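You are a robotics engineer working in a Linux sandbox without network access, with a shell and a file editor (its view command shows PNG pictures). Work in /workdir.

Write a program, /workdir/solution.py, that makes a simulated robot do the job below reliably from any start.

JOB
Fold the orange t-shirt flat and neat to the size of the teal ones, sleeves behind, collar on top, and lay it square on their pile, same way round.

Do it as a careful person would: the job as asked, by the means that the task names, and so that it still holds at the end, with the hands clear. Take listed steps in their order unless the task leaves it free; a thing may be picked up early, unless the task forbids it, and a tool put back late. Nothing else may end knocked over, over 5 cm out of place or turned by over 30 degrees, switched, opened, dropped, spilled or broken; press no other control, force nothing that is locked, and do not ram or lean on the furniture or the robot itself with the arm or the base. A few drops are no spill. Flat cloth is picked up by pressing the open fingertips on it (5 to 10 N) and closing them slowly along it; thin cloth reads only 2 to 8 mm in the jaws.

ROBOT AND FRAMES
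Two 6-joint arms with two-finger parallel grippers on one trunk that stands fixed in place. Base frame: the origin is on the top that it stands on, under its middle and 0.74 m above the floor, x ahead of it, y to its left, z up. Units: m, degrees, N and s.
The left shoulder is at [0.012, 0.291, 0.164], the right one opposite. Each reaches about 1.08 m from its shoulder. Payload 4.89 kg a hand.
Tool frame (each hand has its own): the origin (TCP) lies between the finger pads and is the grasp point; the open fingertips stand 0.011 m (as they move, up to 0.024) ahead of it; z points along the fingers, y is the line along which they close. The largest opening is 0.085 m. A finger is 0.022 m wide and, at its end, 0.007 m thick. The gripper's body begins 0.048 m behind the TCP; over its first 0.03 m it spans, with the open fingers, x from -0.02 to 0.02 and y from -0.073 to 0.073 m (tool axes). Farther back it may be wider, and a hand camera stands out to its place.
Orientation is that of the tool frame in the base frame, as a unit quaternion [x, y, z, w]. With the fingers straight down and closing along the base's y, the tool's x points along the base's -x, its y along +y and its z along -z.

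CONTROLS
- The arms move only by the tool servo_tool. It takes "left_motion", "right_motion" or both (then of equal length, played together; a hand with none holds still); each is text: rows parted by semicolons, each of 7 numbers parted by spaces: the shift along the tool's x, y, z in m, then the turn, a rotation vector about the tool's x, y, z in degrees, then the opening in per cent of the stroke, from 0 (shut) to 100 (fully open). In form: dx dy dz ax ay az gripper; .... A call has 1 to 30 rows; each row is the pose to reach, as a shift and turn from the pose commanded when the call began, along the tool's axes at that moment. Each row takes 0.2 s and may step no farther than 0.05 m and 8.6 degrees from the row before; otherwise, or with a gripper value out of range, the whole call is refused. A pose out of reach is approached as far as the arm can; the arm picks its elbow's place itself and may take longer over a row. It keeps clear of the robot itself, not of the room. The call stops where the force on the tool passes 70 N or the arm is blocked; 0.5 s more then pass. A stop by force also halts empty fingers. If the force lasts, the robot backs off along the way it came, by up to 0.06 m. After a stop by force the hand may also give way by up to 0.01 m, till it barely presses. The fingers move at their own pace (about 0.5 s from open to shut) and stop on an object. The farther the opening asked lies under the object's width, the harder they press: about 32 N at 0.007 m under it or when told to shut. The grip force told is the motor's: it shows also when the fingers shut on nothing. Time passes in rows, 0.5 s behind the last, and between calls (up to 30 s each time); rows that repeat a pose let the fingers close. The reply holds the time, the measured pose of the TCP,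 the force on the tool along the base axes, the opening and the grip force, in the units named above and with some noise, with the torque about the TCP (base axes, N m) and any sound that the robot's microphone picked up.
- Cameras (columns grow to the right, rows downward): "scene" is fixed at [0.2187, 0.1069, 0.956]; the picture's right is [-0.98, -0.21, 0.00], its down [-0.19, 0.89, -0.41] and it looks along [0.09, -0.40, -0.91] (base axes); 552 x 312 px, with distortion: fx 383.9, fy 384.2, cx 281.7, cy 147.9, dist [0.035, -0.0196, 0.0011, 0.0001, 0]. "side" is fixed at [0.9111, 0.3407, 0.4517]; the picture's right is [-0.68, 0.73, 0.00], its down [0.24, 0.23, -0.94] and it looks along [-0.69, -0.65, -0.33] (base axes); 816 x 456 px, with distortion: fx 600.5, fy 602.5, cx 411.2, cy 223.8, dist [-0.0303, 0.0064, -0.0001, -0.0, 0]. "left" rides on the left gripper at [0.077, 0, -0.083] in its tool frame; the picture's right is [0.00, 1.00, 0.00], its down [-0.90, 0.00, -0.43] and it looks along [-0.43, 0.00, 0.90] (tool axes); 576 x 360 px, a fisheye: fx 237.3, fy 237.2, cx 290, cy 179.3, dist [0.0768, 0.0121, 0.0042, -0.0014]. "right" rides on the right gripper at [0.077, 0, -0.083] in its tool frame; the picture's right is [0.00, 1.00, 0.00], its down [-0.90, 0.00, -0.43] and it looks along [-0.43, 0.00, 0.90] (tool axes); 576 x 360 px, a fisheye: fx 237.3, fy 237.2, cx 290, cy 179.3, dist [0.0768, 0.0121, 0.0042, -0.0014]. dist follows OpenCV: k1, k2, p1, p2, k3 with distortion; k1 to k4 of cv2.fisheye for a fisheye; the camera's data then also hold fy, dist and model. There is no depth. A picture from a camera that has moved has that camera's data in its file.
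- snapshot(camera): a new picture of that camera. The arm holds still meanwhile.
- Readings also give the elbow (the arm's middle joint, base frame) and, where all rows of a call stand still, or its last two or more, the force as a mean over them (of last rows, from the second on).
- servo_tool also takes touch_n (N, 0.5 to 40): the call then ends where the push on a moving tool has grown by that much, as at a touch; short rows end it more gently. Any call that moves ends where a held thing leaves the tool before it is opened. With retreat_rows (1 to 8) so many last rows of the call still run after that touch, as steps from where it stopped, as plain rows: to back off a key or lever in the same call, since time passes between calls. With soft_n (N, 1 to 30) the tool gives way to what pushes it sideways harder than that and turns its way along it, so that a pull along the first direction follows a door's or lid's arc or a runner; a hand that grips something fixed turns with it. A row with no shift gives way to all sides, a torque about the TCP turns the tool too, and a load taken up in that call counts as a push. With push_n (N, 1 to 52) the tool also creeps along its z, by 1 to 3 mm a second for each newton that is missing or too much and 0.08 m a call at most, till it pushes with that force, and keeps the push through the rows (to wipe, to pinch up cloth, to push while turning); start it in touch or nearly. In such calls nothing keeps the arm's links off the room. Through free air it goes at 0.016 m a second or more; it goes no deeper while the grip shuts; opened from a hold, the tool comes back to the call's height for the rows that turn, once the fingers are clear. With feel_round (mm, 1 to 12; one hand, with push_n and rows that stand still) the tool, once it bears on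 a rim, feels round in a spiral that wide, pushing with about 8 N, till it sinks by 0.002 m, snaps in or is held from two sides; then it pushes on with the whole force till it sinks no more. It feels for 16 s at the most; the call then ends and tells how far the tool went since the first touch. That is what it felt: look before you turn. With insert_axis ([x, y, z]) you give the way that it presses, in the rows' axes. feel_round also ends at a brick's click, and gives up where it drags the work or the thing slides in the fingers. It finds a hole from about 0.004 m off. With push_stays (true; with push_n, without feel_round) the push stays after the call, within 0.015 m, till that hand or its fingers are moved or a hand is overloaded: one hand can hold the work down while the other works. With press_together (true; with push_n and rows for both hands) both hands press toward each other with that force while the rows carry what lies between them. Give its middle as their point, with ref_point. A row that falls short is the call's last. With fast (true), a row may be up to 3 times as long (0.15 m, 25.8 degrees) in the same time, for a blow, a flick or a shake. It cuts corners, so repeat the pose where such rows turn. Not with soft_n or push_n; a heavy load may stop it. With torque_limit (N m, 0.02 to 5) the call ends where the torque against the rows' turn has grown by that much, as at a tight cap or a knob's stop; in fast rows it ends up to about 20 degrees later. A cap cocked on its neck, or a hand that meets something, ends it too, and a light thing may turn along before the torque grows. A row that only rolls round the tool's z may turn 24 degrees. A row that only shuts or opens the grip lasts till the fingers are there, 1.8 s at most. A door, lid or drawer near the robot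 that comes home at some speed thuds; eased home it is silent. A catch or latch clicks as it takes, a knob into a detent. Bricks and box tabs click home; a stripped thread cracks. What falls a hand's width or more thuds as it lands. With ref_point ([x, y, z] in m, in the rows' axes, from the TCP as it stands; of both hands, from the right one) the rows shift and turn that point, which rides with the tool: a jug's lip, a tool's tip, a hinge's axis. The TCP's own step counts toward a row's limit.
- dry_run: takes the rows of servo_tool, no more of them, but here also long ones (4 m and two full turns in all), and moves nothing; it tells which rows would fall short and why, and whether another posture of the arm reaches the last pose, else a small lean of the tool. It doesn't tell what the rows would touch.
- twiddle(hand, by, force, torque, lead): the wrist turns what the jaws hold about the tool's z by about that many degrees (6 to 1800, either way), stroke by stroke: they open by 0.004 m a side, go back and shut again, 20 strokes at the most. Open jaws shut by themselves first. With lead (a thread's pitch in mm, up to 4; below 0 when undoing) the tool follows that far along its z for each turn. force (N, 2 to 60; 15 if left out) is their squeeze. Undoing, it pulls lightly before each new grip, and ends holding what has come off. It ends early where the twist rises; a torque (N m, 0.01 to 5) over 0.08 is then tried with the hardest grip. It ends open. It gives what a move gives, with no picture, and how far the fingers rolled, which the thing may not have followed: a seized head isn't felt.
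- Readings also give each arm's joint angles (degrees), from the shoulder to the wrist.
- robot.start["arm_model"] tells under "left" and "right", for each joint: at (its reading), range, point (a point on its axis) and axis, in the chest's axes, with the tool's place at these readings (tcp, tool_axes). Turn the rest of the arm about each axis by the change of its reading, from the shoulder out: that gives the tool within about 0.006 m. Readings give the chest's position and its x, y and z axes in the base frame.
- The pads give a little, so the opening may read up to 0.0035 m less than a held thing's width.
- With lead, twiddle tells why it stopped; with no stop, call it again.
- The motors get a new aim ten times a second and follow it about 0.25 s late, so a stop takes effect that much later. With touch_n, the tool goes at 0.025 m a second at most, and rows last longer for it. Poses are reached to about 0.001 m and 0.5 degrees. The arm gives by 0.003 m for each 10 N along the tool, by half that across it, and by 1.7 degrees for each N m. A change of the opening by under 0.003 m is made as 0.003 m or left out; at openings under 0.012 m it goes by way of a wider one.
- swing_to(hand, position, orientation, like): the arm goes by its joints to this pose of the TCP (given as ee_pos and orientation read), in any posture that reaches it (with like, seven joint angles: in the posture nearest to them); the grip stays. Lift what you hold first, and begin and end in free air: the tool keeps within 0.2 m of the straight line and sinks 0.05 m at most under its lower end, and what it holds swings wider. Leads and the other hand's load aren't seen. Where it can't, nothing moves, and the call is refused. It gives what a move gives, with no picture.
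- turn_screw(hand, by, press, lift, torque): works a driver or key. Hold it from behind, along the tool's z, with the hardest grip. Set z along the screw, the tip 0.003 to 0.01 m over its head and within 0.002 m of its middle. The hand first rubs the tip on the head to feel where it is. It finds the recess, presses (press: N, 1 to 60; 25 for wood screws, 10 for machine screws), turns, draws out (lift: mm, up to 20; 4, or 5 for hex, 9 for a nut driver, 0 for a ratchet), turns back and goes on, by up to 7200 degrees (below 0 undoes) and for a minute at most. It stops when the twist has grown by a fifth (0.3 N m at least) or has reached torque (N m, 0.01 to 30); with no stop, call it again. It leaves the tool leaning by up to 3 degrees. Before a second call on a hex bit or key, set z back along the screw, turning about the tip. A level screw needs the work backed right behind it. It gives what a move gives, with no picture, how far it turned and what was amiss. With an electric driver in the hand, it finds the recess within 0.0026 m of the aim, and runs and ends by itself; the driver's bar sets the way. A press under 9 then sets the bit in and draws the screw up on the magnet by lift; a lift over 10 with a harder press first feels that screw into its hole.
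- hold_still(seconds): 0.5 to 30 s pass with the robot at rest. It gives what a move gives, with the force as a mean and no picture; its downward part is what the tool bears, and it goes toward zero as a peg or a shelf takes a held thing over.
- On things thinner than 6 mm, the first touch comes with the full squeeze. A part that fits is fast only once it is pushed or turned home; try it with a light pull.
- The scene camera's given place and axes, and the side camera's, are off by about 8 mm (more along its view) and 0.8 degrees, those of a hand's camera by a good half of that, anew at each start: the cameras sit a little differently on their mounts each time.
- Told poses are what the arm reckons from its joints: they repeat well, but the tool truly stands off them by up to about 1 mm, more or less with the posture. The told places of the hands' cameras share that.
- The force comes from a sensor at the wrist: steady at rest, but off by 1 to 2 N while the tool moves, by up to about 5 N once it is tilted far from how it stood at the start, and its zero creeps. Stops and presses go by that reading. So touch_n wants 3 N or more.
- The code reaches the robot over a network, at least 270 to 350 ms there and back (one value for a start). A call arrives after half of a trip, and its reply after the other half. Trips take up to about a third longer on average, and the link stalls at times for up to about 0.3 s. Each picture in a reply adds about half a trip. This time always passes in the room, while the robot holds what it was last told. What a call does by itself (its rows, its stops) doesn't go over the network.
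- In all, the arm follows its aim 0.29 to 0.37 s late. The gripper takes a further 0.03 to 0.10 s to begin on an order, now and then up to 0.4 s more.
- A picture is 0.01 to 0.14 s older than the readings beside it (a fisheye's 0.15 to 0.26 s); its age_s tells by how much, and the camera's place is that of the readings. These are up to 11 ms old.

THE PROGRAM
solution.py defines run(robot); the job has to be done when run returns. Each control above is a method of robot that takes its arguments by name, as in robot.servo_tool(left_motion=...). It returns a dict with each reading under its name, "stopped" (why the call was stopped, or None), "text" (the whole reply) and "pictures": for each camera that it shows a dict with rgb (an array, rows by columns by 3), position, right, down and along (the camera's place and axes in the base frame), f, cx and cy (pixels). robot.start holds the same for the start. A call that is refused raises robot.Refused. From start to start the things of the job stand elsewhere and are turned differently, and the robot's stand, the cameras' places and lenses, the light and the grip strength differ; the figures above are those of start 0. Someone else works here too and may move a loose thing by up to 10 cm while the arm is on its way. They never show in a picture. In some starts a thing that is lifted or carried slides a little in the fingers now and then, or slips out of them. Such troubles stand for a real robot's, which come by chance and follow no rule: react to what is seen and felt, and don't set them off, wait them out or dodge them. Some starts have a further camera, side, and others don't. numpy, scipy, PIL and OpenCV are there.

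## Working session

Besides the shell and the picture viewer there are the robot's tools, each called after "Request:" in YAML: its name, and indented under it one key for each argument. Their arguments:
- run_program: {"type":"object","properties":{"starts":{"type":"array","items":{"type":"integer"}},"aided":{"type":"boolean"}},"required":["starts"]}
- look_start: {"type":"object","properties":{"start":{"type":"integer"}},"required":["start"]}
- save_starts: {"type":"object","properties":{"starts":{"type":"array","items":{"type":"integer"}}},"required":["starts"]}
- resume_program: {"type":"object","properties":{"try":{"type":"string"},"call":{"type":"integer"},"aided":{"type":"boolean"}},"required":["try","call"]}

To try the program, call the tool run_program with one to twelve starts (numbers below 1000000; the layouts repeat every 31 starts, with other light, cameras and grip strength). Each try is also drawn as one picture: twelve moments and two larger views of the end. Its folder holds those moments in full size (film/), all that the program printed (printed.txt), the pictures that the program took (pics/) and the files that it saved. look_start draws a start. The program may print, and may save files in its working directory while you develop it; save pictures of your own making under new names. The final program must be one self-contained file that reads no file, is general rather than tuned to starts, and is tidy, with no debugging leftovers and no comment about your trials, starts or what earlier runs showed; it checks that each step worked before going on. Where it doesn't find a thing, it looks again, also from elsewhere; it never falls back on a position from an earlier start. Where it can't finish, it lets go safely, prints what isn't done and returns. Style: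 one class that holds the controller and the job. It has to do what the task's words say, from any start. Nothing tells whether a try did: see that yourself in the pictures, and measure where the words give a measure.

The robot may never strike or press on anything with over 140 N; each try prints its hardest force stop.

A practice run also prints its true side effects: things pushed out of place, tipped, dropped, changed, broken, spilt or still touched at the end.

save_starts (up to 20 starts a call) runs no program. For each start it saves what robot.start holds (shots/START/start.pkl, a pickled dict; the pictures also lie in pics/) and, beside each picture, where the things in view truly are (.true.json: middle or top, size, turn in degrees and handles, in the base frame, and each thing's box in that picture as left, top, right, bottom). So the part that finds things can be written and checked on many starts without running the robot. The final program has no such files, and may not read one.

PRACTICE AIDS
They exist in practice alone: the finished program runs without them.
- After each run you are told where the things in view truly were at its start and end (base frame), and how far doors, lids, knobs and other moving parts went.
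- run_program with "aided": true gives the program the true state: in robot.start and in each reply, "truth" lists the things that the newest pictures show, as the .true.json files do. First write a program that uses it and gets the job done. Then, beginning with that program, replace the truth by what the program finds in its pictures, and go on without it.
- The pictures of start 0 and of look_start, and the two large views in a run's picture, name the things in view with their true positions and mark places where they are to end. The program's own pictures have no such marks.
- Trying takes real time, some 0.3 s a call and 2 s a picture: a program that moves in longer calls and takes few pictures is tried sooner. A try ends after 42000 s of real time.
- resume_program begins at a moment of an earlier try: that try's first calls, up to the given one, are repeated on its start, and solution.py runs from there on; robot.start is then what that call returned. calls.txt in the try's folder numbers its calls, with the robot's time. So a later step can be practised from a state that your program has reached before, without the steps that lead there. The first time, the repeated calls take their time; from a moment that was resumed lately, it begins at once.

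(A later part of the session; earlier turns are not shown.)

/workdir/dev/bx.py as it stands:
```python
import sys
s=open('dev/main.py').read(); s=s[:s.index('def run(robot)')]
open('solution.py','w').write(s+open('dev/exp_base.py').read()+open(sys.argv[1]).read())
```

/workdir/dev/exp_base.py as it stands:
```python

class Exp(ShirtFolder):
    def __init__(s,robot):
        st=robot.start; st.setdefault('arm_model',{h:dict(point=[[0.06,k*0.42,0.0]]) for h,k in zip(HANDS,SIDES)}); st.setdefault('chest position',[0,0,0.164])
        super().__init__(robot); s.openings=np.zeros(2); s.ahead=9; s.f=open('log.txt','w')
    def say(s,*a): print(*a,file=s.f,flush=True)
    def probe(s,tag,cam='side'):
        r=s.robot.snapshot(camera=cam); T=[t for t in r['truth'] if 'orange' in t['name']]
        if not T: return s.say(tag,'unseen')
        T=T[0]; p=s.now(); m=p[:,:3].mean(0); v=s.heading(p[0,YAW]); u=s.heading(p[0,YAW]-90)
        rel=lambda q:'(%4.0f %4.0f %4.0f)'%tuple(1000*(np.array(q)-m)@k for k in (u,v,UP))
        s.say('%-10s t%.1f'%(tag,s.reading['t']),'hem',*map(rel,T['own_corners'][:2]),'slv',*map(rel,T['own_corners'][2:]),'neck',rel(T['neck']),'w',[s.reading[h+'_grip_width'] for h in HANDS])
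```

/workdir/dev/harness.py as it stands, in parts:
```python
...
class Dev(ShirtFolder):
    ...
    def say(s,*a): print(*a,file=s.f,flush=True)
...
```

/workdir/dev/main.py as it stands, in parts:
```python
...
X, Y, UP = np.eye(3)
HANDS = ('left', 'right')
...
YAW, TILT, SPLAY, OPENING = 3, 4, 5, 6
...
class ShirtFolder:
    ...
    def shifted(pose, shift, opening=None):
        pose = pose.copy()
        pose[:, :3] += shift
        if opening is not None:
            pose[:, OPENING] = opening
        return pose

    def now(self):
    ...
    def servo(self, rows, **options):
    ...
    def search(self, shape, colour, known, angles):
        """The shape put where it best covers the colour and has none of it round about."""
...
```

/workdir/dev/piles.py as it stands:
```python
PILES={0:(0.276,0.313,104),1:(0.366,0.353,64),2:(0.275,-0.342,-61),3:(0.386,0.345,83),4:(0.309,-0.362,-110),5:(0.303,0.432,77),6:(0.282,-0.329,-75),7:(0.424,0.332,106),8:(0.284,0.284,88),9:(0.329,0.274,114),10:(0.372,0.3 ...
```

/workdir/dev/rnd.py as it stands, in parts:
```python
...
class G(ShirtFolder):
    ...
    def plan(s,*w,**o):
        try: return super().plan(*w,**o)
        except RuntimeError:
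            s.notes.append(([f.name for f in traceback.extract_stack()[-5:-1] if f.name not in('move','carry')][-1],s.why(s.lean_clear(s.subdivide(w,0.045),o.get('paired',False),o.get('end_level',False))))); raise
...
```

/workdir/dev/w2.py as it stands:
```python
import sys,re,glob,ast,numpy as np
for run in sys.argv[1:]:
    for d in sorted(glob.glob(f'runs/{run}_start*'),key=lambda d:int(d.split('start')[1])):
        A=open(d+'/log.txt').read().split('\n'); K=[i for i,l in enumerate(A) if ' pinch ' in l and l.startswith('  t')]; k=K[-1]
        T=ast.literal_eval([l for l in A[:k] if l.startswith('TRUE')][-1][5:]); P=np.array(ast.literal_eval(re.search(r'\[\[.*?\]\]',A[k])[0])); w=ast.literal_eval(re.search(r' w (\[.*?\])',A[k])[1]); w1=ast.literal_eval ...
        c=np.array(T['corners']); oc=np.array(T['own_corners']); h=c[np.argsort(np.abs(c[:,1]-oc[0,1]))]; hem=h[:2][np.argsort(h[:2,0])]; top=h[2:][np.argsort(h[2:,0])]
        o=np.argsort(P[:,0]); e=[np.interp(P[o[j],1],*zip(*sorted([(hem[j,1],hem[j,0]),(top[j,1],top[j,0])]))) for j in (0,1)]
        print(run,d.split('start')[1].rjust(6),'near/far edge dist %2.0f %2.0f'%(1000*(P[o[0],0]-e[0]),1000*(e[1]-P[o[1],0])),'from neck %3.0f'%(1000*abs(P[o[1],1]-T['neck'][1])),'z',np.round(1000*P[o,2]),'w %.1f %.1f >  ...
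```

Request:
run_program:
  starts: [108501,109650,110807,111953,113095,114244,115384,116533,117682,118842,119975,121135]
  aided: true

```text
start 108501: the program ran to its end; ended at 126 s after 58 calls; force stops 0; side effects: none; picture: runs/026_start108501/film.png
truly, at the start (base frame, m): orange t-shirt middle [0.23, -0.081, 0.002], its own corners (two of the hem, then the upper outer ends) [[0.44, 0.112, 0.002], [0.114, 0.179, 0.002], [-0.041, -0.142, 0.003], [0.453, -0.244, 0.003]], the middle of its top edge [0.189, -0.28, 0.002], 100% lying open; folded teal t-shirt middle [0.366, 0.353, 0.031], turned 64.0 degrees; folded teal t-shirt middle [0.373, 0.355, 0.01], turned 61.0 degrees
truly, at the end (base frame, m): orange t-shirt middle [0.372, 0.343, 0.057], its own corners (two of the hem, then the upper outer ends) [[0.292, 0.33, 0.047], [0.336, 0.395, 0.063], [0.293, 0.317, 0.065], [0.325, 0.368, 0.043]], the middle of its top edge [0.265, 0.404, 0.043], 29% lying open; folded teal t-shirt middle [0.366, 0.353, 0.031], turned 64.0 degrees; folded teal t-shirt middle [0.373, 0.355, 0.01], turned 61.0 degrees
A step failed: pretended weak hold
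The shirt lies folded on the pile.

start 109650: the program ran to its end; ended at 124 s after 58 calls; force stops 0; side effects: none; picture: runs/026_start109650/film.png
truly, at the start (base frame, m): orange t-shirt middle [0.264, -0.083, 0.002], its own corners (two of the hem, then the upper outer ends) [[0.459, 0.125, 0.002], [0.129, 0.168, 0.002], [-0.001, -0.164, 0.003], [0.499, -0.23, 0.003]], the middle of its top edge [0.238, -0.284, 0.002], 100% lying open; folded teal t-shirt middle [0.386, 0.345, 0.031], turned 83.0 degrees; folded teal t-shirt middle [0.389, 0.36, 0.01], turned 80.0 degrees
truly, at the end (base frame, m): orange t-shirt middle [0.399, 0.338, 0.055], its own corners (two of the hem, then the upper outer ends) [[0.296, 0.316, 0.05], [0.349, 0.404, 0.062], [0.34, 0.307, 0.064], [0.361, 0.371, 0.049]], the middle of its top edge [0.289, 0.345, 0.044], 28% lying open; folded teal t-shirt middle [0.386, 0.345, 0.031], turned 83.0 degrees; folded teal t-shirt middle [0.389, 0.36, 0.01], turned 80.0 degrees
A step failed: pretended weak hold
The shirt lies folded on the pile.

start 110807: the program ran to its end; ended at 126 s after 63 calls; force stops 0; side effects: none; picture: runs/026_start110807/film.png
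truly, at the start (base frame, m): orange t-shirt middle [0.248, -0.065, 0.002], its own corners (two of the hem, then the upper outer ends) [[0.386, 0.184, 0.002], [0.055, 0.145, 0.002], [0.011, -0.208, 0.003], [0.512, -0.149, 0.003]], the middle of its top edge [0.271, -0.266, 0.002], 100% lying open; folded teal t-shirt middle [0.406, 0.34, 0.031], turned 76.0 degrees; folded teal t-shirt middle [0.411, 0.35, 0.01], turned 73.0 degrees
truly, at the end (base frame, m): orange t-shirt middle [0.425, 0.334, 0.057], its own corners (two of the hem, then the upper outer ends) [[0.339, 0.338, 0.053], [0.369, 0.384, 0.054], [0.358, 0.293, 0.059], [0.397, 0.393, 0.07]], the middle of its top edge [0.321, 0.359, 0.043], 26% lying open; folded teal t-shirt middle [0.406, 0.34, 0.031], turned 76.0 degrees; folded teal t-shirt middle [0.411, 0.35, 0.01], turned 73.0 degrees
A step failed: pretended weak hold
The shirt lies folded on the pile.

start 111953: the program ran to its end; ended at 131 s after 61 calls; force stops 0; side effects: none; picture: runs/026_start111953/film.png
truly, at the start (base frame, m): orange t-shirt middle [0.233, -0.099, 0.002], its own corners (two of the hem, then the upper outer ends) [[0.433, 0.104, 0.002], [0.104, 0.155, 0.002], [-0.034, -0.173, 0.003], [0.465, -0.251, 0.003]], the middle of its top edge [0.202, -0.299, 0.002], 100% lying open; folded teal t-shirt middle [0.356, 0.303, 0.031], turned 80.0 degrees; folded teal t-shirt middle [0.36, 0.316, 0.01], turned 77.0 degrees
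truly, at the end (base frame, m): orange t-shirt middle [0.384, -0.063, 0.025], its own corners (two of the hem, then the upper outer ends) [[0.392, -0.068, 0.002], [0.342, -0.068, 0.001], [0.413, -0.085, 0.004], [0.374, -0.03, 0.006]], the middle of its top edge [0.37, -0.106, 0.002], 17% lying open; folded teal t-shirt middle [0.356, 0.303, 0.031], turned 80.0 degrees
A step failed: pretended weak hold
solution.py:433: RuntimeWarning: invalid value encountered in scalar divide
  return (patches & inside & known).sum() / ((patches | inside) & known).sum()
Not done: the shirt is not folded and laid on the pile, as the shirt does not lie smooth.

start 113095: the program ran to its end; ended at 222 s after 140 calls; force stops 0; side effects: none; picture: runs/026_start113095/film.png
truly, at the start (base frame, m): orange t-shirt middle [0.27, -0.126, 0.002], its own corners (two of the hem, then the upper outer ends) [[0.503, 0.039, 0.002], [0.188, 0.147, 0.002], [-0.006, -0.152, 0.003], [0.471, -0.316, 0.003]], the middle of its top edge [0.204, -0.318, 0.002], 100% lying open; folded teal t-shirt middle [0.424, 0.332, 0.031], turned 106.0 degrees; folded teal t-shirt middle [0.422, 0.335, 0.01], turned 104.0 degrees
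truly, at the end (base frame, m): orange t-shirt middle [0.291, -0.128, 0.008], its own corners (two of the hem, then the upper outer ends) [[0.385, 0.072, 0.002], [0.229, 0.122, 0.002], [0.143, -0.21, 0.002], [0.247, -0.219, 0.009]], the middle of its top edge [0.222, -0.316, 0.01], 53% lying open; folded teal t-shirt middle [0.424, 0.332, 0.031], turned 106.0 degrees; folded teal t-shirt middle [0.422, 0.335, 0.01], turned 104.0 degrees
A step failed: pretended weak hold
A step failed: the shirt no longer lies as it did
A step failed: the shirt no longer lies as it did
A step failed: the shirt no longer lies as it did
A step failed: the shirt no longer lies as it did
A step failed: the shirt no longer lies as it did
A step failed: the shirt no longer lies as it did
A step failed: the shirt no longer lies as it did
Not done: the shirt is not folded and laid on the pile, as the steps keep failing.

start 114244: the program ran to its end; ended at 118 s after 51 calls; force stops 0; side effects: none; picture: runs/026_start114244/film.png
truly, at the start (base frame, m): orange t-shirt middle [0.284, -0.086, 0.002], its own corners (two of the hem, then the upper outer ends) [[0.422, 0.163, 0.002], [0.091, 0.124, 0.002], [0.047, -0.229, 0.003], [0.548, -0.17, 0.003]], the middle of its top edge [0.307, -0.287, 0.002], 100% lying open; folded teal t-shirt middle [0.329, 0.274, 0.031], turned 114.0 degrees; folded teal t-shirt middle [0.326, 0.283, 0.01], turned 111.0 degrees
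truly, at the end (base frame, m): orange t-shirt middle [0.34, 0.278, 0.057], its own corners (two of the hem, then the upper outer ends) [[0.296, 0.238, 0.071], [0.248, 0.296, 0.062], [0.287, 0.261, 0.06], [0.289, 0.26, 0.051]], the middle of its top edge [0.244, 0.232, 0.043], 30% lying open; folded teal t-shirt middle [0.329, 0.274, 0.031], turned 114.0 degrees; folded teal t-shirt middle [0.326, 0.283, 0.01], turned 111.0 degrees
A step failed: pretended weak hold
Not done: the shirt does not lie neatly on the pile, as its size is off by 0.031 m.

start 115384: the program ran to its end; ended at 110 s after 50 calls; force stops 0; side effects: none; picture: runs/026_start115384/film.png
truly, at the start (base frame, m): orange t-shirt middle [0.271, 0.061, 0.002], its own corners (two of the hem, then the upper outer ends) [[0.094, -0.162, 0.002], [0.427, -0.178, 0.002], [0.529, 0.164, 0.003], [0.025, 0.186, 0.002]], the middle of its top edge [0.281, 0.264, 0.002], 100% lying open; folded teal t-shirt middle [0.275, -0.342, 0.031], turned -61.0 degrees; folded teal t-shirt middle [0.278, -0.353, 0.01], turned -64.0 degrees
truly, at the end (base frame, m): orange t-shirt middle [0.265, -0.344, 0.057], its own corners (two of the hem, then the upper outer ends) [[0.324, -0.28, 0.057], [0.351, -0.307, 0.06], [0.275, -0.29, 0.058], [0.324, -0.359, 0.063]], the middle of its top edge [0.354, -0.296, 0.046], 26% lying open; folded teal t-shirt middle [0.275, -0.342, 0.031], turned -61.0 degrees; folded teal t-shirt middle [0.278, -0.353, 0.01], turned -64.0 degrees
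The shirt lies folded on the pile.

start 116533: the program ran to its end; ended at 117 s after 50 calls; force stops 0; side effects: none; picture: runs/026_start116533/film.png
truly, at the start (base frame, m): orange t-shirt middle [0.307, 0.047, 0.002], its own corners (two of the hem, then the upper outer ends) [[0.147, -0.189, 0.002], [0.48, -0.18, 0.002], [0.556, 0.169, 0.003], [0.051, 0.155, 0.003]], the middle of its top edge [0.301, 0.25, 0.002], 100% lying open; folded teal t-shirt middle [0.309, -0.362, 0.031], turned -110.0 degrees
truly, at the end (base frame, m): orange t-shirt middle [0.292, -0.353, 0.058], its own corners (two of the hem, then the upper outer ends) [[0.36, -0.362, 0.053], [0.367, -0.412, 0.053], [0.338, -0.342, 0.058], [0.312, -0.415, 0.064]], the middle of its top edge [0.393, -0.386, 0.043], 26% lying open; folded teal t-shirt middle [0.309, -0.362, 0.031], turned -110.0 degrees; folded teal t-shirt middle [0.304, -0.366, 0.01], turned -113.0 degrees
The shirt lies folded on the pile.

start 117682: the program ran to its end; ended at 111 s after 50 calls; force stops 0; side effects: none; picture: runs/026_start117682/film.png
truly, at the start (base frame, m): orange t-shirt middle [0.23, 0.081, 0.002], its own corners (two of the hem, then the upper outer ends) [[0.077, -0.16, 0.002], [0.409, -0.14, 0.002], [0.475, 0.21, 0.003], [-0.029, 0.181, 0.003]], the middle of its top edge [0.218, 0.284, 0.002], 100% lying open; folded teal t-shirt middle [0.282, -0.329, 0.031], turned -75.0 degrees; folded teal t-shirt middle [0.284, -0.331, 0.01], turned -78.0 degrees
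truly, at the end (base frame, m): orange t-shirt middle [0.268, -0.329, 0.058], its own corners (two of the hem, then the upper outer ends) [[0.341, -0.261, 0.056], [0.351, -0.317, 0.054], [0.307, -0.324, 0.053], [0.329, -0.331, 0.072]], the middle of its top edge [0.375, -0.303, 0.043], 28% lying open; folded teal t-shirt middle [0.282, -0.329, 0.031], turned -75.0 degrees; folded teal t-shirt middle [0.284, -0.331, 0.01], turned -78.0 degrees
The shirt lies folded on the pile.

start 118842: the program ran to its end; ended at 121 s after 50 calls; force stops 0; side effects: none; picture: runs/026_start118842/film.png
truly, at the start (base frame, m): orange t-shirt middle [0.234, -0.113, 0.002], its own corners (two of the hem, then the upper outer ends) [[0.414, 0.108, 0.002], [0.082, 0.128, 0.002], [-0.025, -0.212, 0.003], [0.478, -0.243, 0.003]], the middle of its top edge [0.221, -0.315, 0.002], 100% lying open; folded teal t-shirt middle [0.269, 0.324, 0.031], turned 91.0 degrees; folded teal t-shirt middle [0.27, 0.333, 0.01], turned 88.0 degrees
truly, at the end (base frame, m): orange t-shirt middle [0.291, 0.322, 0.061], its own corners (two of the hem, then the upper outer ends) [[0.231, 0.305, 0.049], [0.224, 0.369, 0.048], [0.222, 0.289, 0.06], [0.235, 0.323, 0.049]], the middle of its top edge [0.189, 0.324, 0.044], 25% lying open; folded teal t-shirt middle [0.269, 0.324, 0.031], turned 91.0 degrees; folded teal t-shirt middle [0.27, 0.333, 0.01], turned 88.0 degrees
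The shirt lies folded on the pile.

start 119975: the program ran to its end; ended at 117 s after 54 calls; force stops 0; side effects: none; picture: runs/026_start119975/film.png
truly, at the start (base frame, m): orange t-shirt middle [0.322, 0.004, 0.002], its own corners (two of the hem, then the upper outer ends) [[0.497, 0.229, 0.002], [0.164, 0.242, 0.002], [0.065, -0.1, 0.002], [0.568, -0.118, 0.002]], the middle of its top edge [0.314, -0.199, 0.002], 100% lying open; folded teal t-shirt middle [0.303, 0.432, 0.031], turned 77.0 degrees; folded teal t-shirt middle [0.307, 0.442, 0.01], turned 74.0 degrees
truly, at the end (base frame, m): orange t-shirt middle [0.304, 0.412, 0.053], its own corners (two of the hem, then the upper outer ends) [[0.22, 0.359, 0.042], [0.281, 0.517, 0.043], [0.277, 0.568, 0.009], [0.231, 0.389, 0.042]], the middle of its top edge [0.227, 0.472, 0.054], 33% lying open; folded teal t-shirt middle [0.304, 0.432, 0.031], turned 77.0 degrees; folded teal t-shirt middle [0.307, 0.442, 0.01], turned 74.0 degrees
A step failed: stopped in row 4 (left hand): the held thing left the tool; the commanded pose is now the measured one
Not done: the shirt does not lie neatly on the pile, as an edge is off by 0.030 m.

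start 121135: the program ran to its end; ended at 124 s after 53 calls; force stops 0; side effects: none; picture: runs/026_start121135/film.png
truly, at the start (base frame, m): orange t-shirt middle [0.296, 0.041, 0.002], its own corners (two of the hem, then the upper outer ends) [[0.455, 0.278, 0.002], [0.123, 0.267, 0.002], [0.048, -0.082, 0.003], [0.552, -0.066, 0.003]], the middle of its top edge [0.303, -0.162, 0.002], 100% lying open; folded teal t-shirt middle [0.396, 0.45, 0.031], turned 109.0 degrees; folded teal t-shirt middle [0.394, 0.456, 0.01], turned 107.0 degrees
truly, at the end (base frame, m): orange t-shirt middle [0.409, 0.453, 0.059], its own corners (two of the hem, then the upper outer ends) [[0.337, 0.442, 0.055], [0.334, 0.454, 0.056], [0.386, 0.388, 0.067], [0.343, 0.474, 0.06]], the middle of its top edge [0.307, 0.415, 0.043], 26% lying open; folded teal t-shirt middle [0.396, 0.45, 0.031], turned 109.0 degrees; folded teal t-shirt middle [0.394, 0.456, 0.01], turned 107.0 degrees
The shirt lies folded on the pile.
```

```bash
cd /workdir; python dev/w2.py 026 | cut -c1-11,56-90 | paste - -; python dev/meas.py 026; grep -h OVERHANG runs/026*/log.txt | tr '\n' ' '
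```

```text
026 108501 . 30.] w 8.0 7.5 > 7.3 6.7 yaw 178 	026 109650 . 30.] w 8.1 8.7 > 7.6 8.4 yaw 178 
026 110807 . 29.] w 7.0 8.2 > 7.0 7.4 yaw 180 	026 111953 . 30.] w 7.2 6.5 > 7.2 6.5 yaw 179 
108501 L1  u -118 127 v  -86 107 size 244x193 an -0 W 171 184 187 fill 90 z83 neck 113 -2 14 45 FAIL:1
109650 L3  u -118 118 v -100 111 size 235x211 an -1 W 186 197 206 fill 85 z78 neck 96 12 14 45 FAIL:3
110807 L13 u -120  99 v  -92  88 size 219x180 an  0 W 165 176 179 fill 87 z81 neck 87 2 14 45 FAIL:6
111953 L12 u -159 160 v -159 160 size 319x319 an  0 W 311 313 319 fill 87 z68 neck -85 400  FAIL:7
113095 L7  u -114  90 v -105  74 size 204x179 an  0 W 162 174 168 fill 71 z31 neck 373 567  FAIL:2
114244 L9  u -110 109 v -107 104 size 219x211 an  0 W 194 205 210 fill 90 z82 neck 95 4 34 40 FAIL:4
115384 L2  u -117 109 v  -82 104 size 226x186 an  0 W 173 184 185 fill 90 z81 neck 91 2 0 45 
116533 L4  u -111 109 v  -92  85 size 219x177 an -0 W 160 169 176 fill 89 z82 neck 87 6 0 25 
117682 L6  u -106 114 v  -97  93 size 220x190 an  0 W 181 187 186 fill 91 z86 neck 97 1 0 35 
118842 L19 u -123 105 v -105  93 size 227x194 an -3 W 178 190 192 fill 88 z85 neck 80 -1 44 45 
119975 L5  u -116 103 v -117 117 size 219x233 an -3 W 200 222 213 fill 82 z87 neck 84 -22 45 45 
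121135 L18 u -117 105 v  -99  88 size 222x187 an  0 W 167 178 185 fill 88 z83 neck 96 4 14 5 
mean [-119.  112. -103.  102.  231.  205.   -1.  187.  198.  201.   87.]
OVERHANG [11.  6. 10. -3.] OVERHANG [-7.  8. 13.  2.] OVERHANG [-12.  13.   3.  -2.] OVERHANG [-9.  1. 14. 17.] OVERHANG [-5.  5.  6. -5.] OVERHANG [-6. 11. 21.  0.] OVERHANG [-2.  2. 10. -1.] OVERHANG [-22.   8.   3.   4.] OVERHANG [-9.  7. 30. 27.] OVERHANG [-6.  3.  3. -1.] Traceback (most recent call last):
  File "/workdir/dev/w2.py", line 5, in <module>
    T=ast.literal_eval([l for l in A[:k] if l.startswith('TRUE')][-1][5:]); P=np.array(ast.literal_eval(re.search(r'\[\[.*?\]\]',A[k])[0])); w=ast.literal_eval(re.search(r' w (\[.*?\])',A[k])[1]); w1=ast.literal_eval(re.search(r' w (\[.*?\])',A[k+1])[1])
                                                                                                                                                                                                                         ~~~~~~~~~~~~~~~~~~~~~~~~~~~~~~~~~^^^
TypeError: 'NoneType' object is not subscriptable
/workdir/dev/meas.py:23: RuntimeWarning: divide by zero encountered in scalar divide
  im=np.uint8(np.clip(im*(205/np.percentile(im[90:150,120:200,0],50)),0,255))
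/workdir/dev/meas.py:23: RuntimeWarning: invalid value encountered in multiply
  im=np.uint8(np.clip(im*(205/np.percentile(im[90:150,120:200,0],50)),0,255))
/workdir/dev/meas.py:23: RuntimeWarning: invalid value encountered in cast
  im=np.uint8(np.clip(im*(205/np.percentile(im[90:150,120:200,0],50)),0,255))
```

View /workdir/dev/a.png

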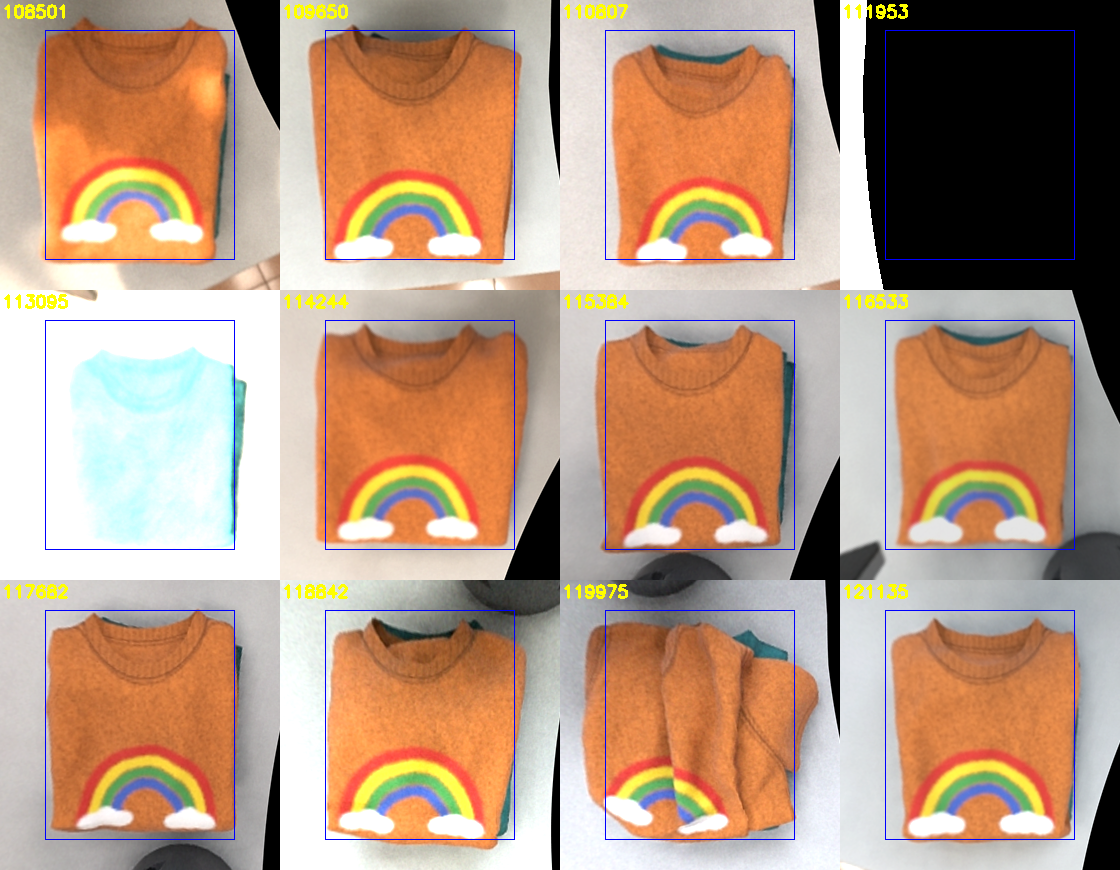

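```bash
cd /workdir && grep -v "^TRUE\|^LOOK\|^  File\|^    [a-z~^]" runs/026_start119975/log.txt | cut -c1-215 | sed -n '14,52p'; python dev/strip.py 026 strip 119975 114244 109650
```

```text
SHIRT open {'x': 0.315, 'y': -0.213, 'angle': 268.002, 'scale': 1.001, 'plus_hem': 1.0, 'plus_top': 1.0, 'minus_hem': 1.0, 'minus_top': 1.0, 'length': 0.447, 'z': 0.004} neck [ 0.315 -0.199]
  t20.6 pinch [[0.423, 0.211, 0.029, 87.893, -0.006, 0.324], [0.408, -0.175, 0.029, -92.268, -0.327, -0.156]] w [0.0384, 0.0384] F [[-0.3, 0.0, 0.6], [0.2, -0.1, -0.6]]
  t28.9 pinch [[0.423, 0.21, 0.026, 88.055, -0.085, 0.242], [0.409, -0.174, 0.027, -92.108, -0.318, 0.33]] w [0.0068, 0.0056] F [[-1.2, 0.3, 6.9], [0.8, 1.2, 7.6]]
  t34.2 carry [[0.485, 0.211, 0.027, 89.999, 27.66, -0.334], [0.485, -0.174, 0.027, -89.844, 27.404, -0.045]] w [0.004, 0.0037] F [[-0.3, 0.5, 5.1], [-1.7, -0.1, 1.3]]
  t36.2 release [[0.504, 0.211, 0.089, 90.039, 26.991, -0.509], [0.504, -0.174, 0.089, -89.933, 27.228, -0.067]] w [0.0189, 0.0183] F [[1.1, 0.2, 1.5], [-0.6, -0.1, -1.1]]
  t38.2 look_along [[0.37, 0.211, 0.2, 90.162, 0.081, 0.243], [0.369, -0.173, 0.2, -90.081, 0.081, -0.243]] w [0.0853, 0.0853] F [[0.3, 0.0, 0.2], [0.1, -0.7, 0.0]]
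   match orange 5 0.984
SHIRT plus side folded {'x': 0.398, 'y': -0.218, 'angle': -89.74, 'scale': 1.001, 'plus_hem': 0.092, 'plus_top': 0.092, 'minus_hem': 1.0, 'minus_top': 1.0, 'length': 0.447, 'z': 0.006} neck [ 0.398 -0.204]
  t41.4 pinch [[0.303, 0.21, 0.109, 90.162, 0.162, 0.162], [0.305, -0.177, 0.109, -89.595, 0.08, 0.243]] w [0.0853, 0.0853] F [[0.0, -0.5, 0.8], [-0.5, -0.1, 0.3]]
   match orange 5 0.976
SHIRT plus side folded {'x': 0.398, 'y': -0.218, 'angle': -89.828, 'scale': 1.001, 'plus_hem': 0.092, 'plus_top': 0.093, 'minus_hem': 1.0, 'minus_top': 1.0, 'length': 0.447, 'z': 0.006} neck [ 0.397 -0.204]
  t44.5 pinch [[0.304, 0.209, 0.029, 90.162, -0.081, -0.243], [0.306, -0.178, 0.029, -89.837, -0.324, -0.163]] w [0.0384, 0.0384] F [[0.2, 0.2, 0.3], [0.2, -0.2, 0.3]]
  t52.7 pinch [[0.304, 0.209, 0.027, 90.162, -0.405, 0.082], [0.307, -0.177, 0.027, -89.837, -0.324, -0.325]] w [0.0071, 0.0037] F [[0.5, 0.1, 5.1], [0.2, 0.4, 2.7]]
  t56.1 carry [[0.327, 0.209, 0.087, 90.158, -7.052, -0.071], [0.33, -0.177, 0.087, -89.827, -2.997, -0.41]] w [0.0, 0.0037] F [[-0.7, -0.2, 0.1], [0.0, -0.3, 0.1]]
TROUBLE Traceback (most recent call last):
               self.shifted((held + leaning) / 2, 0.05 * far + 0.11 * UP),
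               ^^^^^^^^^^^^^^^^^^^^^^^^^^^^^^^^^^^^^^^^^^^^^^^^^^^^^^^^^^^
    ...<4 lines>...
               self.shifted(leaning, 0.018 * far + 0.008 * UP),
               ^^^^^^^^^^^^^^^^^^^^^^^^^^^^^^^^^^^^^^^^^^^^^^^^
               self.shifted(leaning, 0.003 * far + 0.004 * UP))
               ^^^^^^^^^^^^^^^^^^^^^^^^^^^^^^^^^^^^^^^^^^^^^^^^
RuntimeError: stopped in row 4 (left hand): the held thing left the tool; the commanded pose is now the measured one

  t57.9 let_go [[0.304, 0.209, 0.03, 90.162, -0.243, 0.081], [0.307, -0.177, 0.032, -89.837, -0.405, -0.244]] w [0.0, 0.0037] F [[-0.1, -0.3, 0.5], [0.2, -0.2, 2.6]]
  t60.5 let_go [[0.303, 0.209, 0.159, 90.163, -0.405, 0.244], [0.306, -0.177, 0.16, -89.837, -0.486, -0.163]] w [0.0425, 0.0425] F [[-0.6, 0.5, -0.1], [0.2, -0.7, -0.2]]
   match orange 5 0.934
   match orange 3 0.615
   match orange 5 0.800
   match orange 7 0.869
SHIRT strip {'x': 0.422, 'y': -0.222, 'angle': -83.701, 'scale': 1.001, 'plus_hem': 0.104, 'plus_top': 0.058, 'minus_hem': 0.161, 'minus_top': 0.142, 'length': 0.447, 'z': 0.008} neck [ 0.42  -0.208]
  t65.5 view_pile [[0.36, 0.406, 0.261, 90.081, 0.081, -0.243], [0.421, 0.013, 0.259, -89.838, 0.0, -0.324]] w [0.0853, 0.0853] F [[0.2, -0.6, 0.7], [-0.4, -1.1, -1.0]]
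   match teal 3 0.941
   match teal 3 0.941
PILEFIT [0.304 0.432 0.028] 166.4 w0.186 l0.224 {'name': 'folded teal t-shirt', 'centre': [0.303, 0.432, 0.031], 'size': [0.189, 0.229, 0.021], 'yaw': 77.0, 'tilt': 0, 'foot_top_z': [0.021, 0.042]}
  t72.9 lay_on_pile [[0.318, 0.107, 0.207, 184.466, -0.222, -2.744], [0.404, -0.086, 0.206, 4.806, -0.222, 30.038]] w [0.0853, 0.0853] F [[0.7, 0.1, 1.0], [-0.4, 0.3, 0.0]]
  t75.0 pinch [[0.318, 0.007, 0.117, 184.471, -0.011, -3.211], [0.404, 0.015, 0.116, 4.252, -0.077, 30.155]] w [0.0853, 0.0853] F [[0.0, -0.2, 0.8], [-0.9, -0.2, -0.2]]
   match orange 7 0.885
SHIRT strip {'x': 0.429, 'y': -0.216, 'angle': -78.652, 'scale': 1.001, 'plus_hem': 0.135, 'plus_top': 0.05, 'minus_hem': 0.131, 'minus_top': 0.124, 'length': 0.447, 'z': 0.008} neck [ 0.426 -0.202]
```

View /workdir/runs/026_start119975/film.png

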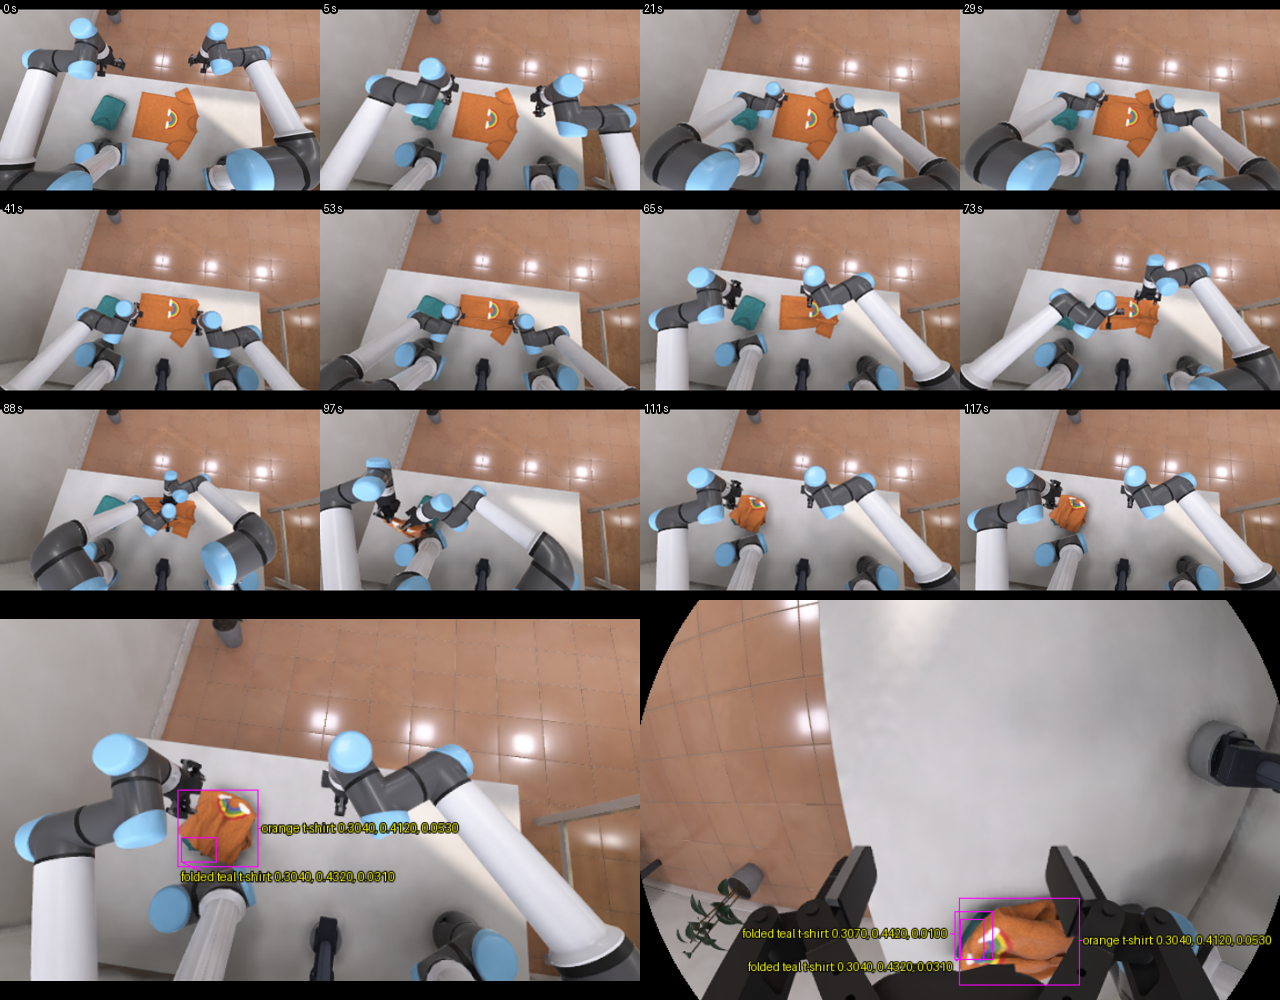

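```bash
cd /workdir && cat > dev/w3.py <<'E'
import re,glob,ast,numpy as np
R=[]
for d in sorted(glob.glob('runs/01[678]_*')+glob.glob('runs/02[2456]_*')):
    A=[l for l in open(d+'/log.txt') if l.startswith('  t')]; W=[np.array(ast.literal_eval(re.search(r' w (\[.*?\])',l)[1]))*1000 for l in A]
    K=[i for i,l in enumerate(A) if ' pinch ' in l and W[i].max()<15][:2]
    o=slice(None,None,-1 if int(d.split('start')[1])%31 in (2,4,6) else 1)
    if len(K)==2 and all(W[k+1].max()<15 for k in K): R.append(np.concatenate([W[k+j][o] for k in K for j in (0,1)]))
R=np.array(R); print(len(R))
for j,n in enumerate(['far hem','far top','far hem after','far top after','near hem','near top','near hem after','near top after']): print('%-15s'%n,np.round(np.percentile(R[:,j],[0,2,10,50,75,90,98,100]),1))
E
python dev/w3.py; python - <<'E'
import glob,cv2,numpy as np
rows=[]
for n,k in (('119975',6),('113095',4),('114244',6)):
    d=f'runs/026_start{n}'; R=sorted(glob.glob(d+'/pics/*_right.png')); L=sorted(glob.glob(d+'/pics/*_left.png'))
    k={'119975':7,'113095':4,'114244':6}[n]
    im=np.hstack([cv2.imread(f)[60:360] for f in (L[k],R[k])]); cv2.putText(im,n+' '+L[k][-12:],(5,20),0,0.7,(0,255,255),2); rows.append(im)
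cv2.imwrite('dev/a.png',np.vstack(rows))
E
grep -v "^TRUE\|^LOOK\|^  File\|^    [a-z~^]" runs/026_start113095/log.txt | cut -c1-190 | sed -n '/pretended/,$p' | head -24
```

```text
81
far hem         [3.  3.2 3.4 5.  5.7 6.4 7.  7.3]
far top         [3.  3.2 3.2 3.9 4.8 5.2 5.7 6. ]
far hem after   [3.  3.2 3.2 4.  4.8 5.2 5.4 5.5]
far top after   [3.  3.1 3.2 3.6 4.4 4.8 4.9 5.3]
near hem        [2.8 2.9 3.2 4.4 5.2 6.  6.6 7.1]
near top        [2.8 3.1 3.2 4.1 4.8 5.5 5.9 6.8]
near hem after  [0.  2.4 2.9 3.3 3.9 4.  4.7 4.9]
near top after  [2.8 3.  3.2 3.6 4.4 4.8 5.1 5.9]
RuntimeError: pretended weak hold

  t42.7 let_go [[0.424, 0.043, 0.03, 71.129, 0.027, -0.16], [0.302, -0.323, 0.029, -107.819, -0.16, 0.025]] w [0.0032, 0.0032] F [[-0.4, -0.2, 2.3], [-1.2, 0.6, 4.8]]
  t46.0 let_go [[0.424, 0.043, 0.13, 71.035, -0.16, -0.027], [0.307, -0.323, 0.139, -108.3, -0.361, 0.304]] w [0.0432, 0.0432] F [[0.2, 0.1, 0.7], [0.0, -0.2, -0.2]]
   match orange 3 0.504
   match orange 5 0.797
   match orange 5 0.734
   match orange 7 0.793
  t50.6 recognise [[0.4, 0.22, 0.299, 90.001, -0.243, 0.243], [0.4, -0.22, 0.3, -89.838, 0.0, -0.162]] w [0.0853, 0.0853] F [[-0.1, 0.1, 0.3], [0.0, 0.0, -0.3]]
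   match orange 3 0.436
   match orange 5 0.760
   match orange 5 0.693
   match orange 7 0.773
  t54.4 recognise [[0.44, 0.42, 0.301, 90.0, 0.0, 0.0], [0.439, -0.42, 0.299, -89.838, -0.0, 0.162]] w [0.0853, 0.0853] F [[0.1, 0.2, 0.4], [0.2, 0.1, -0.1]]
   match orange 3 0.618
   match orange 5 0.836
   match orange 5 0.783
   match orange 7 0.907
SHIRT strip {'x': 0.22, 'y': -0.335, 'angle': 255.4, 'scale': 0.999, 'plus_hem': 0.12, 'plus_top': 0.096, 'minus_hem': 0.096, 'minus_top': 0.004, 'length': 0.447, 'z': 0.008} neck [ 0.223 -0
  t58.9 view_pile [[0.43, 0.306, 0.259, 90.0, 0.162, -0.324], [0.422, -0.088, 0.26, -90.324, -0.0, -0.162]] w [0.0853, 0.0853] F [[0.2, 0.2, 0.6], [-0.3, -0.2, -0.4]]
   match teal 3 0.945
   match teal 3 0.945
PILEFIT [0.425 0.331 0.029] -163.6 w0.183 l0.221 {'name': 'folded teal t-shirt', 'centre': [0.424, 0.332, 0.031], 'size': [0.189, 0.229, 0.021], 'yaw': 106.0, 'tilt': 0, 'foot_top_z': [0.021
  t64.0 lay_on_pile [[0.264, -0.007, 0.206, 169.547, -0.05, -3.228], [0.349, -0.222, 0.206, -10.462, -0.034, 30.14]] w [0.0853, 0.085] F [[0.1, 0.0, 0.2], [-0.1, 0.4, 0.7]]
```

View /workdir/dev/a.png

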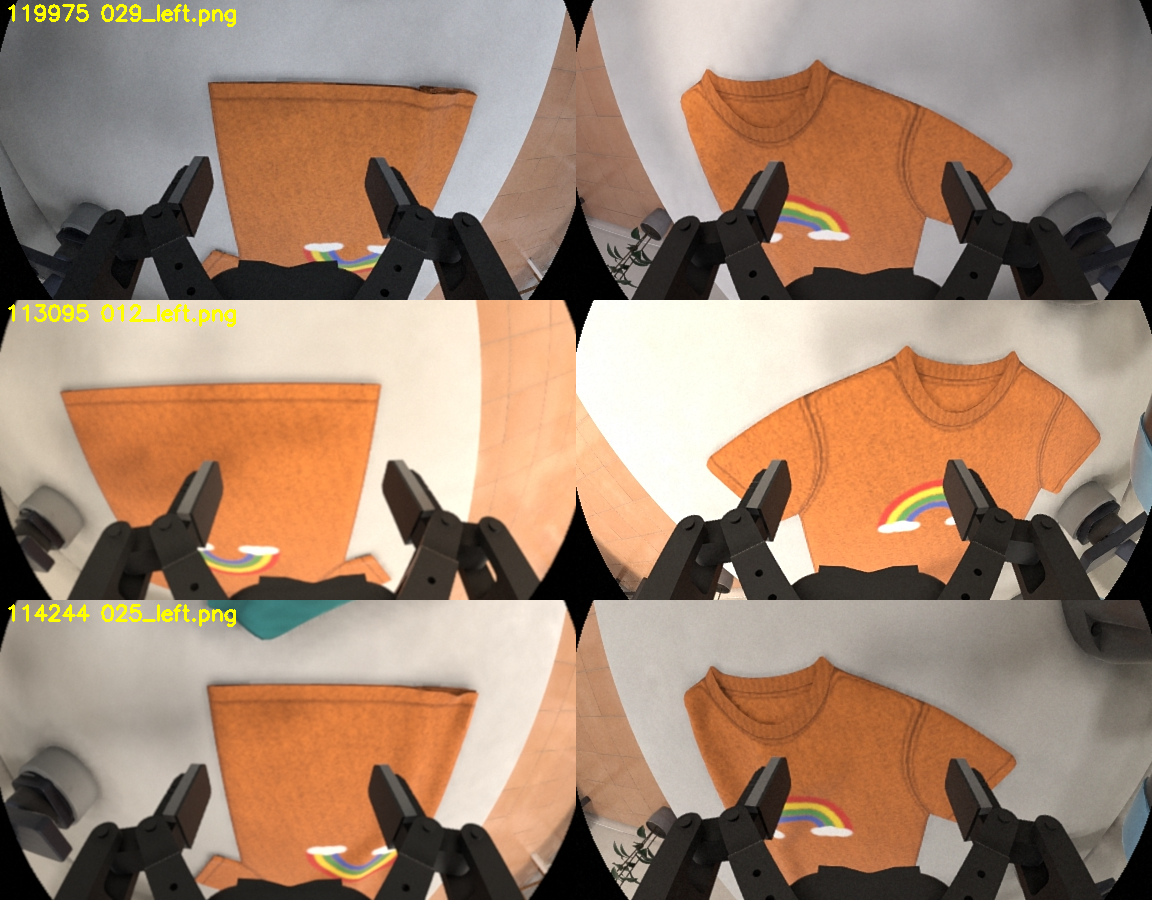

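```bash
cd /workdir && python - <<'E'
import glob,cv2,numpy as np
rows=[]
for n in ('119975','113095','114244'):
    d=f'runs/026_start{n}'; R=sorted(glob.glob(d+'/pics/*_right.png')); L=sorted(glob.glob(d+'/pics/*_left.png'))
    k={'119975':8,'113095':6,'114244':7}[n]
    im=np.hstack([cv2.imread(f)[60:360] for f in (L[k],R[k])]); cv2.putText(im,n+' '+L[k][-12:],(5,20),0,0.7,(0,255,255),2); rows.append(im)
cv2.imwrite('dev/a.png',np.vstack(rows))
E
sed -n 24,30p runs/026_start119975/calls.txt | cut -c1-80
cat > dev/x4.py <<'E'
def run(robot):
    s=Exp(robot); held=s.now(); far=X; width=0.189; leaning=held.copy(); leaning[:,TILT]=(-45,-20)
    w=lambda t:s.say(t,s.reading['t'],[s.reading[h+'_grip_width'] for h in HANDS],[s.reading[h+'_grasp_force'] for h in HANDS],np.round(s.now()[:,:3],3).tolist(),[s.reading[h+'_ft_force'] for h in HANDS],s.reading['stopped'])
    w('start')
    s.servo(np.array([held]*3)); w('wait')
    s.servo(np.array([s.shifted(held,0.003*UP)]*3)); w('3mm')
    s.servo(np.array([s.shifted(held,0.008*UP)]*3)); w('8mm')
    top=(width-0.018)*UP
    W=[s.shifted(held,0.01*far+0.04*UP),s.shifted((held+leaning)/2,0.05*far+0.11*UP),s.shifted(leaning,0.11*far+top-0.012*UP),s.shifted(leaning,width*far+top)]
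    rows=s.plan(*W,step=0.03)
    for k in range(0,len(rows),4):
        s.servo(rows[k:k+4]); w(k)
E
python dev/bx.py dev/x4.py
```

```text
24 42.4 s snapshot
25 44.5 s servo_tool
26 52.7 s servo_tool
27 56.1 s servo_tool
28 57.9 s servo_tool
29 60.5 s servo_tool
30 61.1 s snapshot
```

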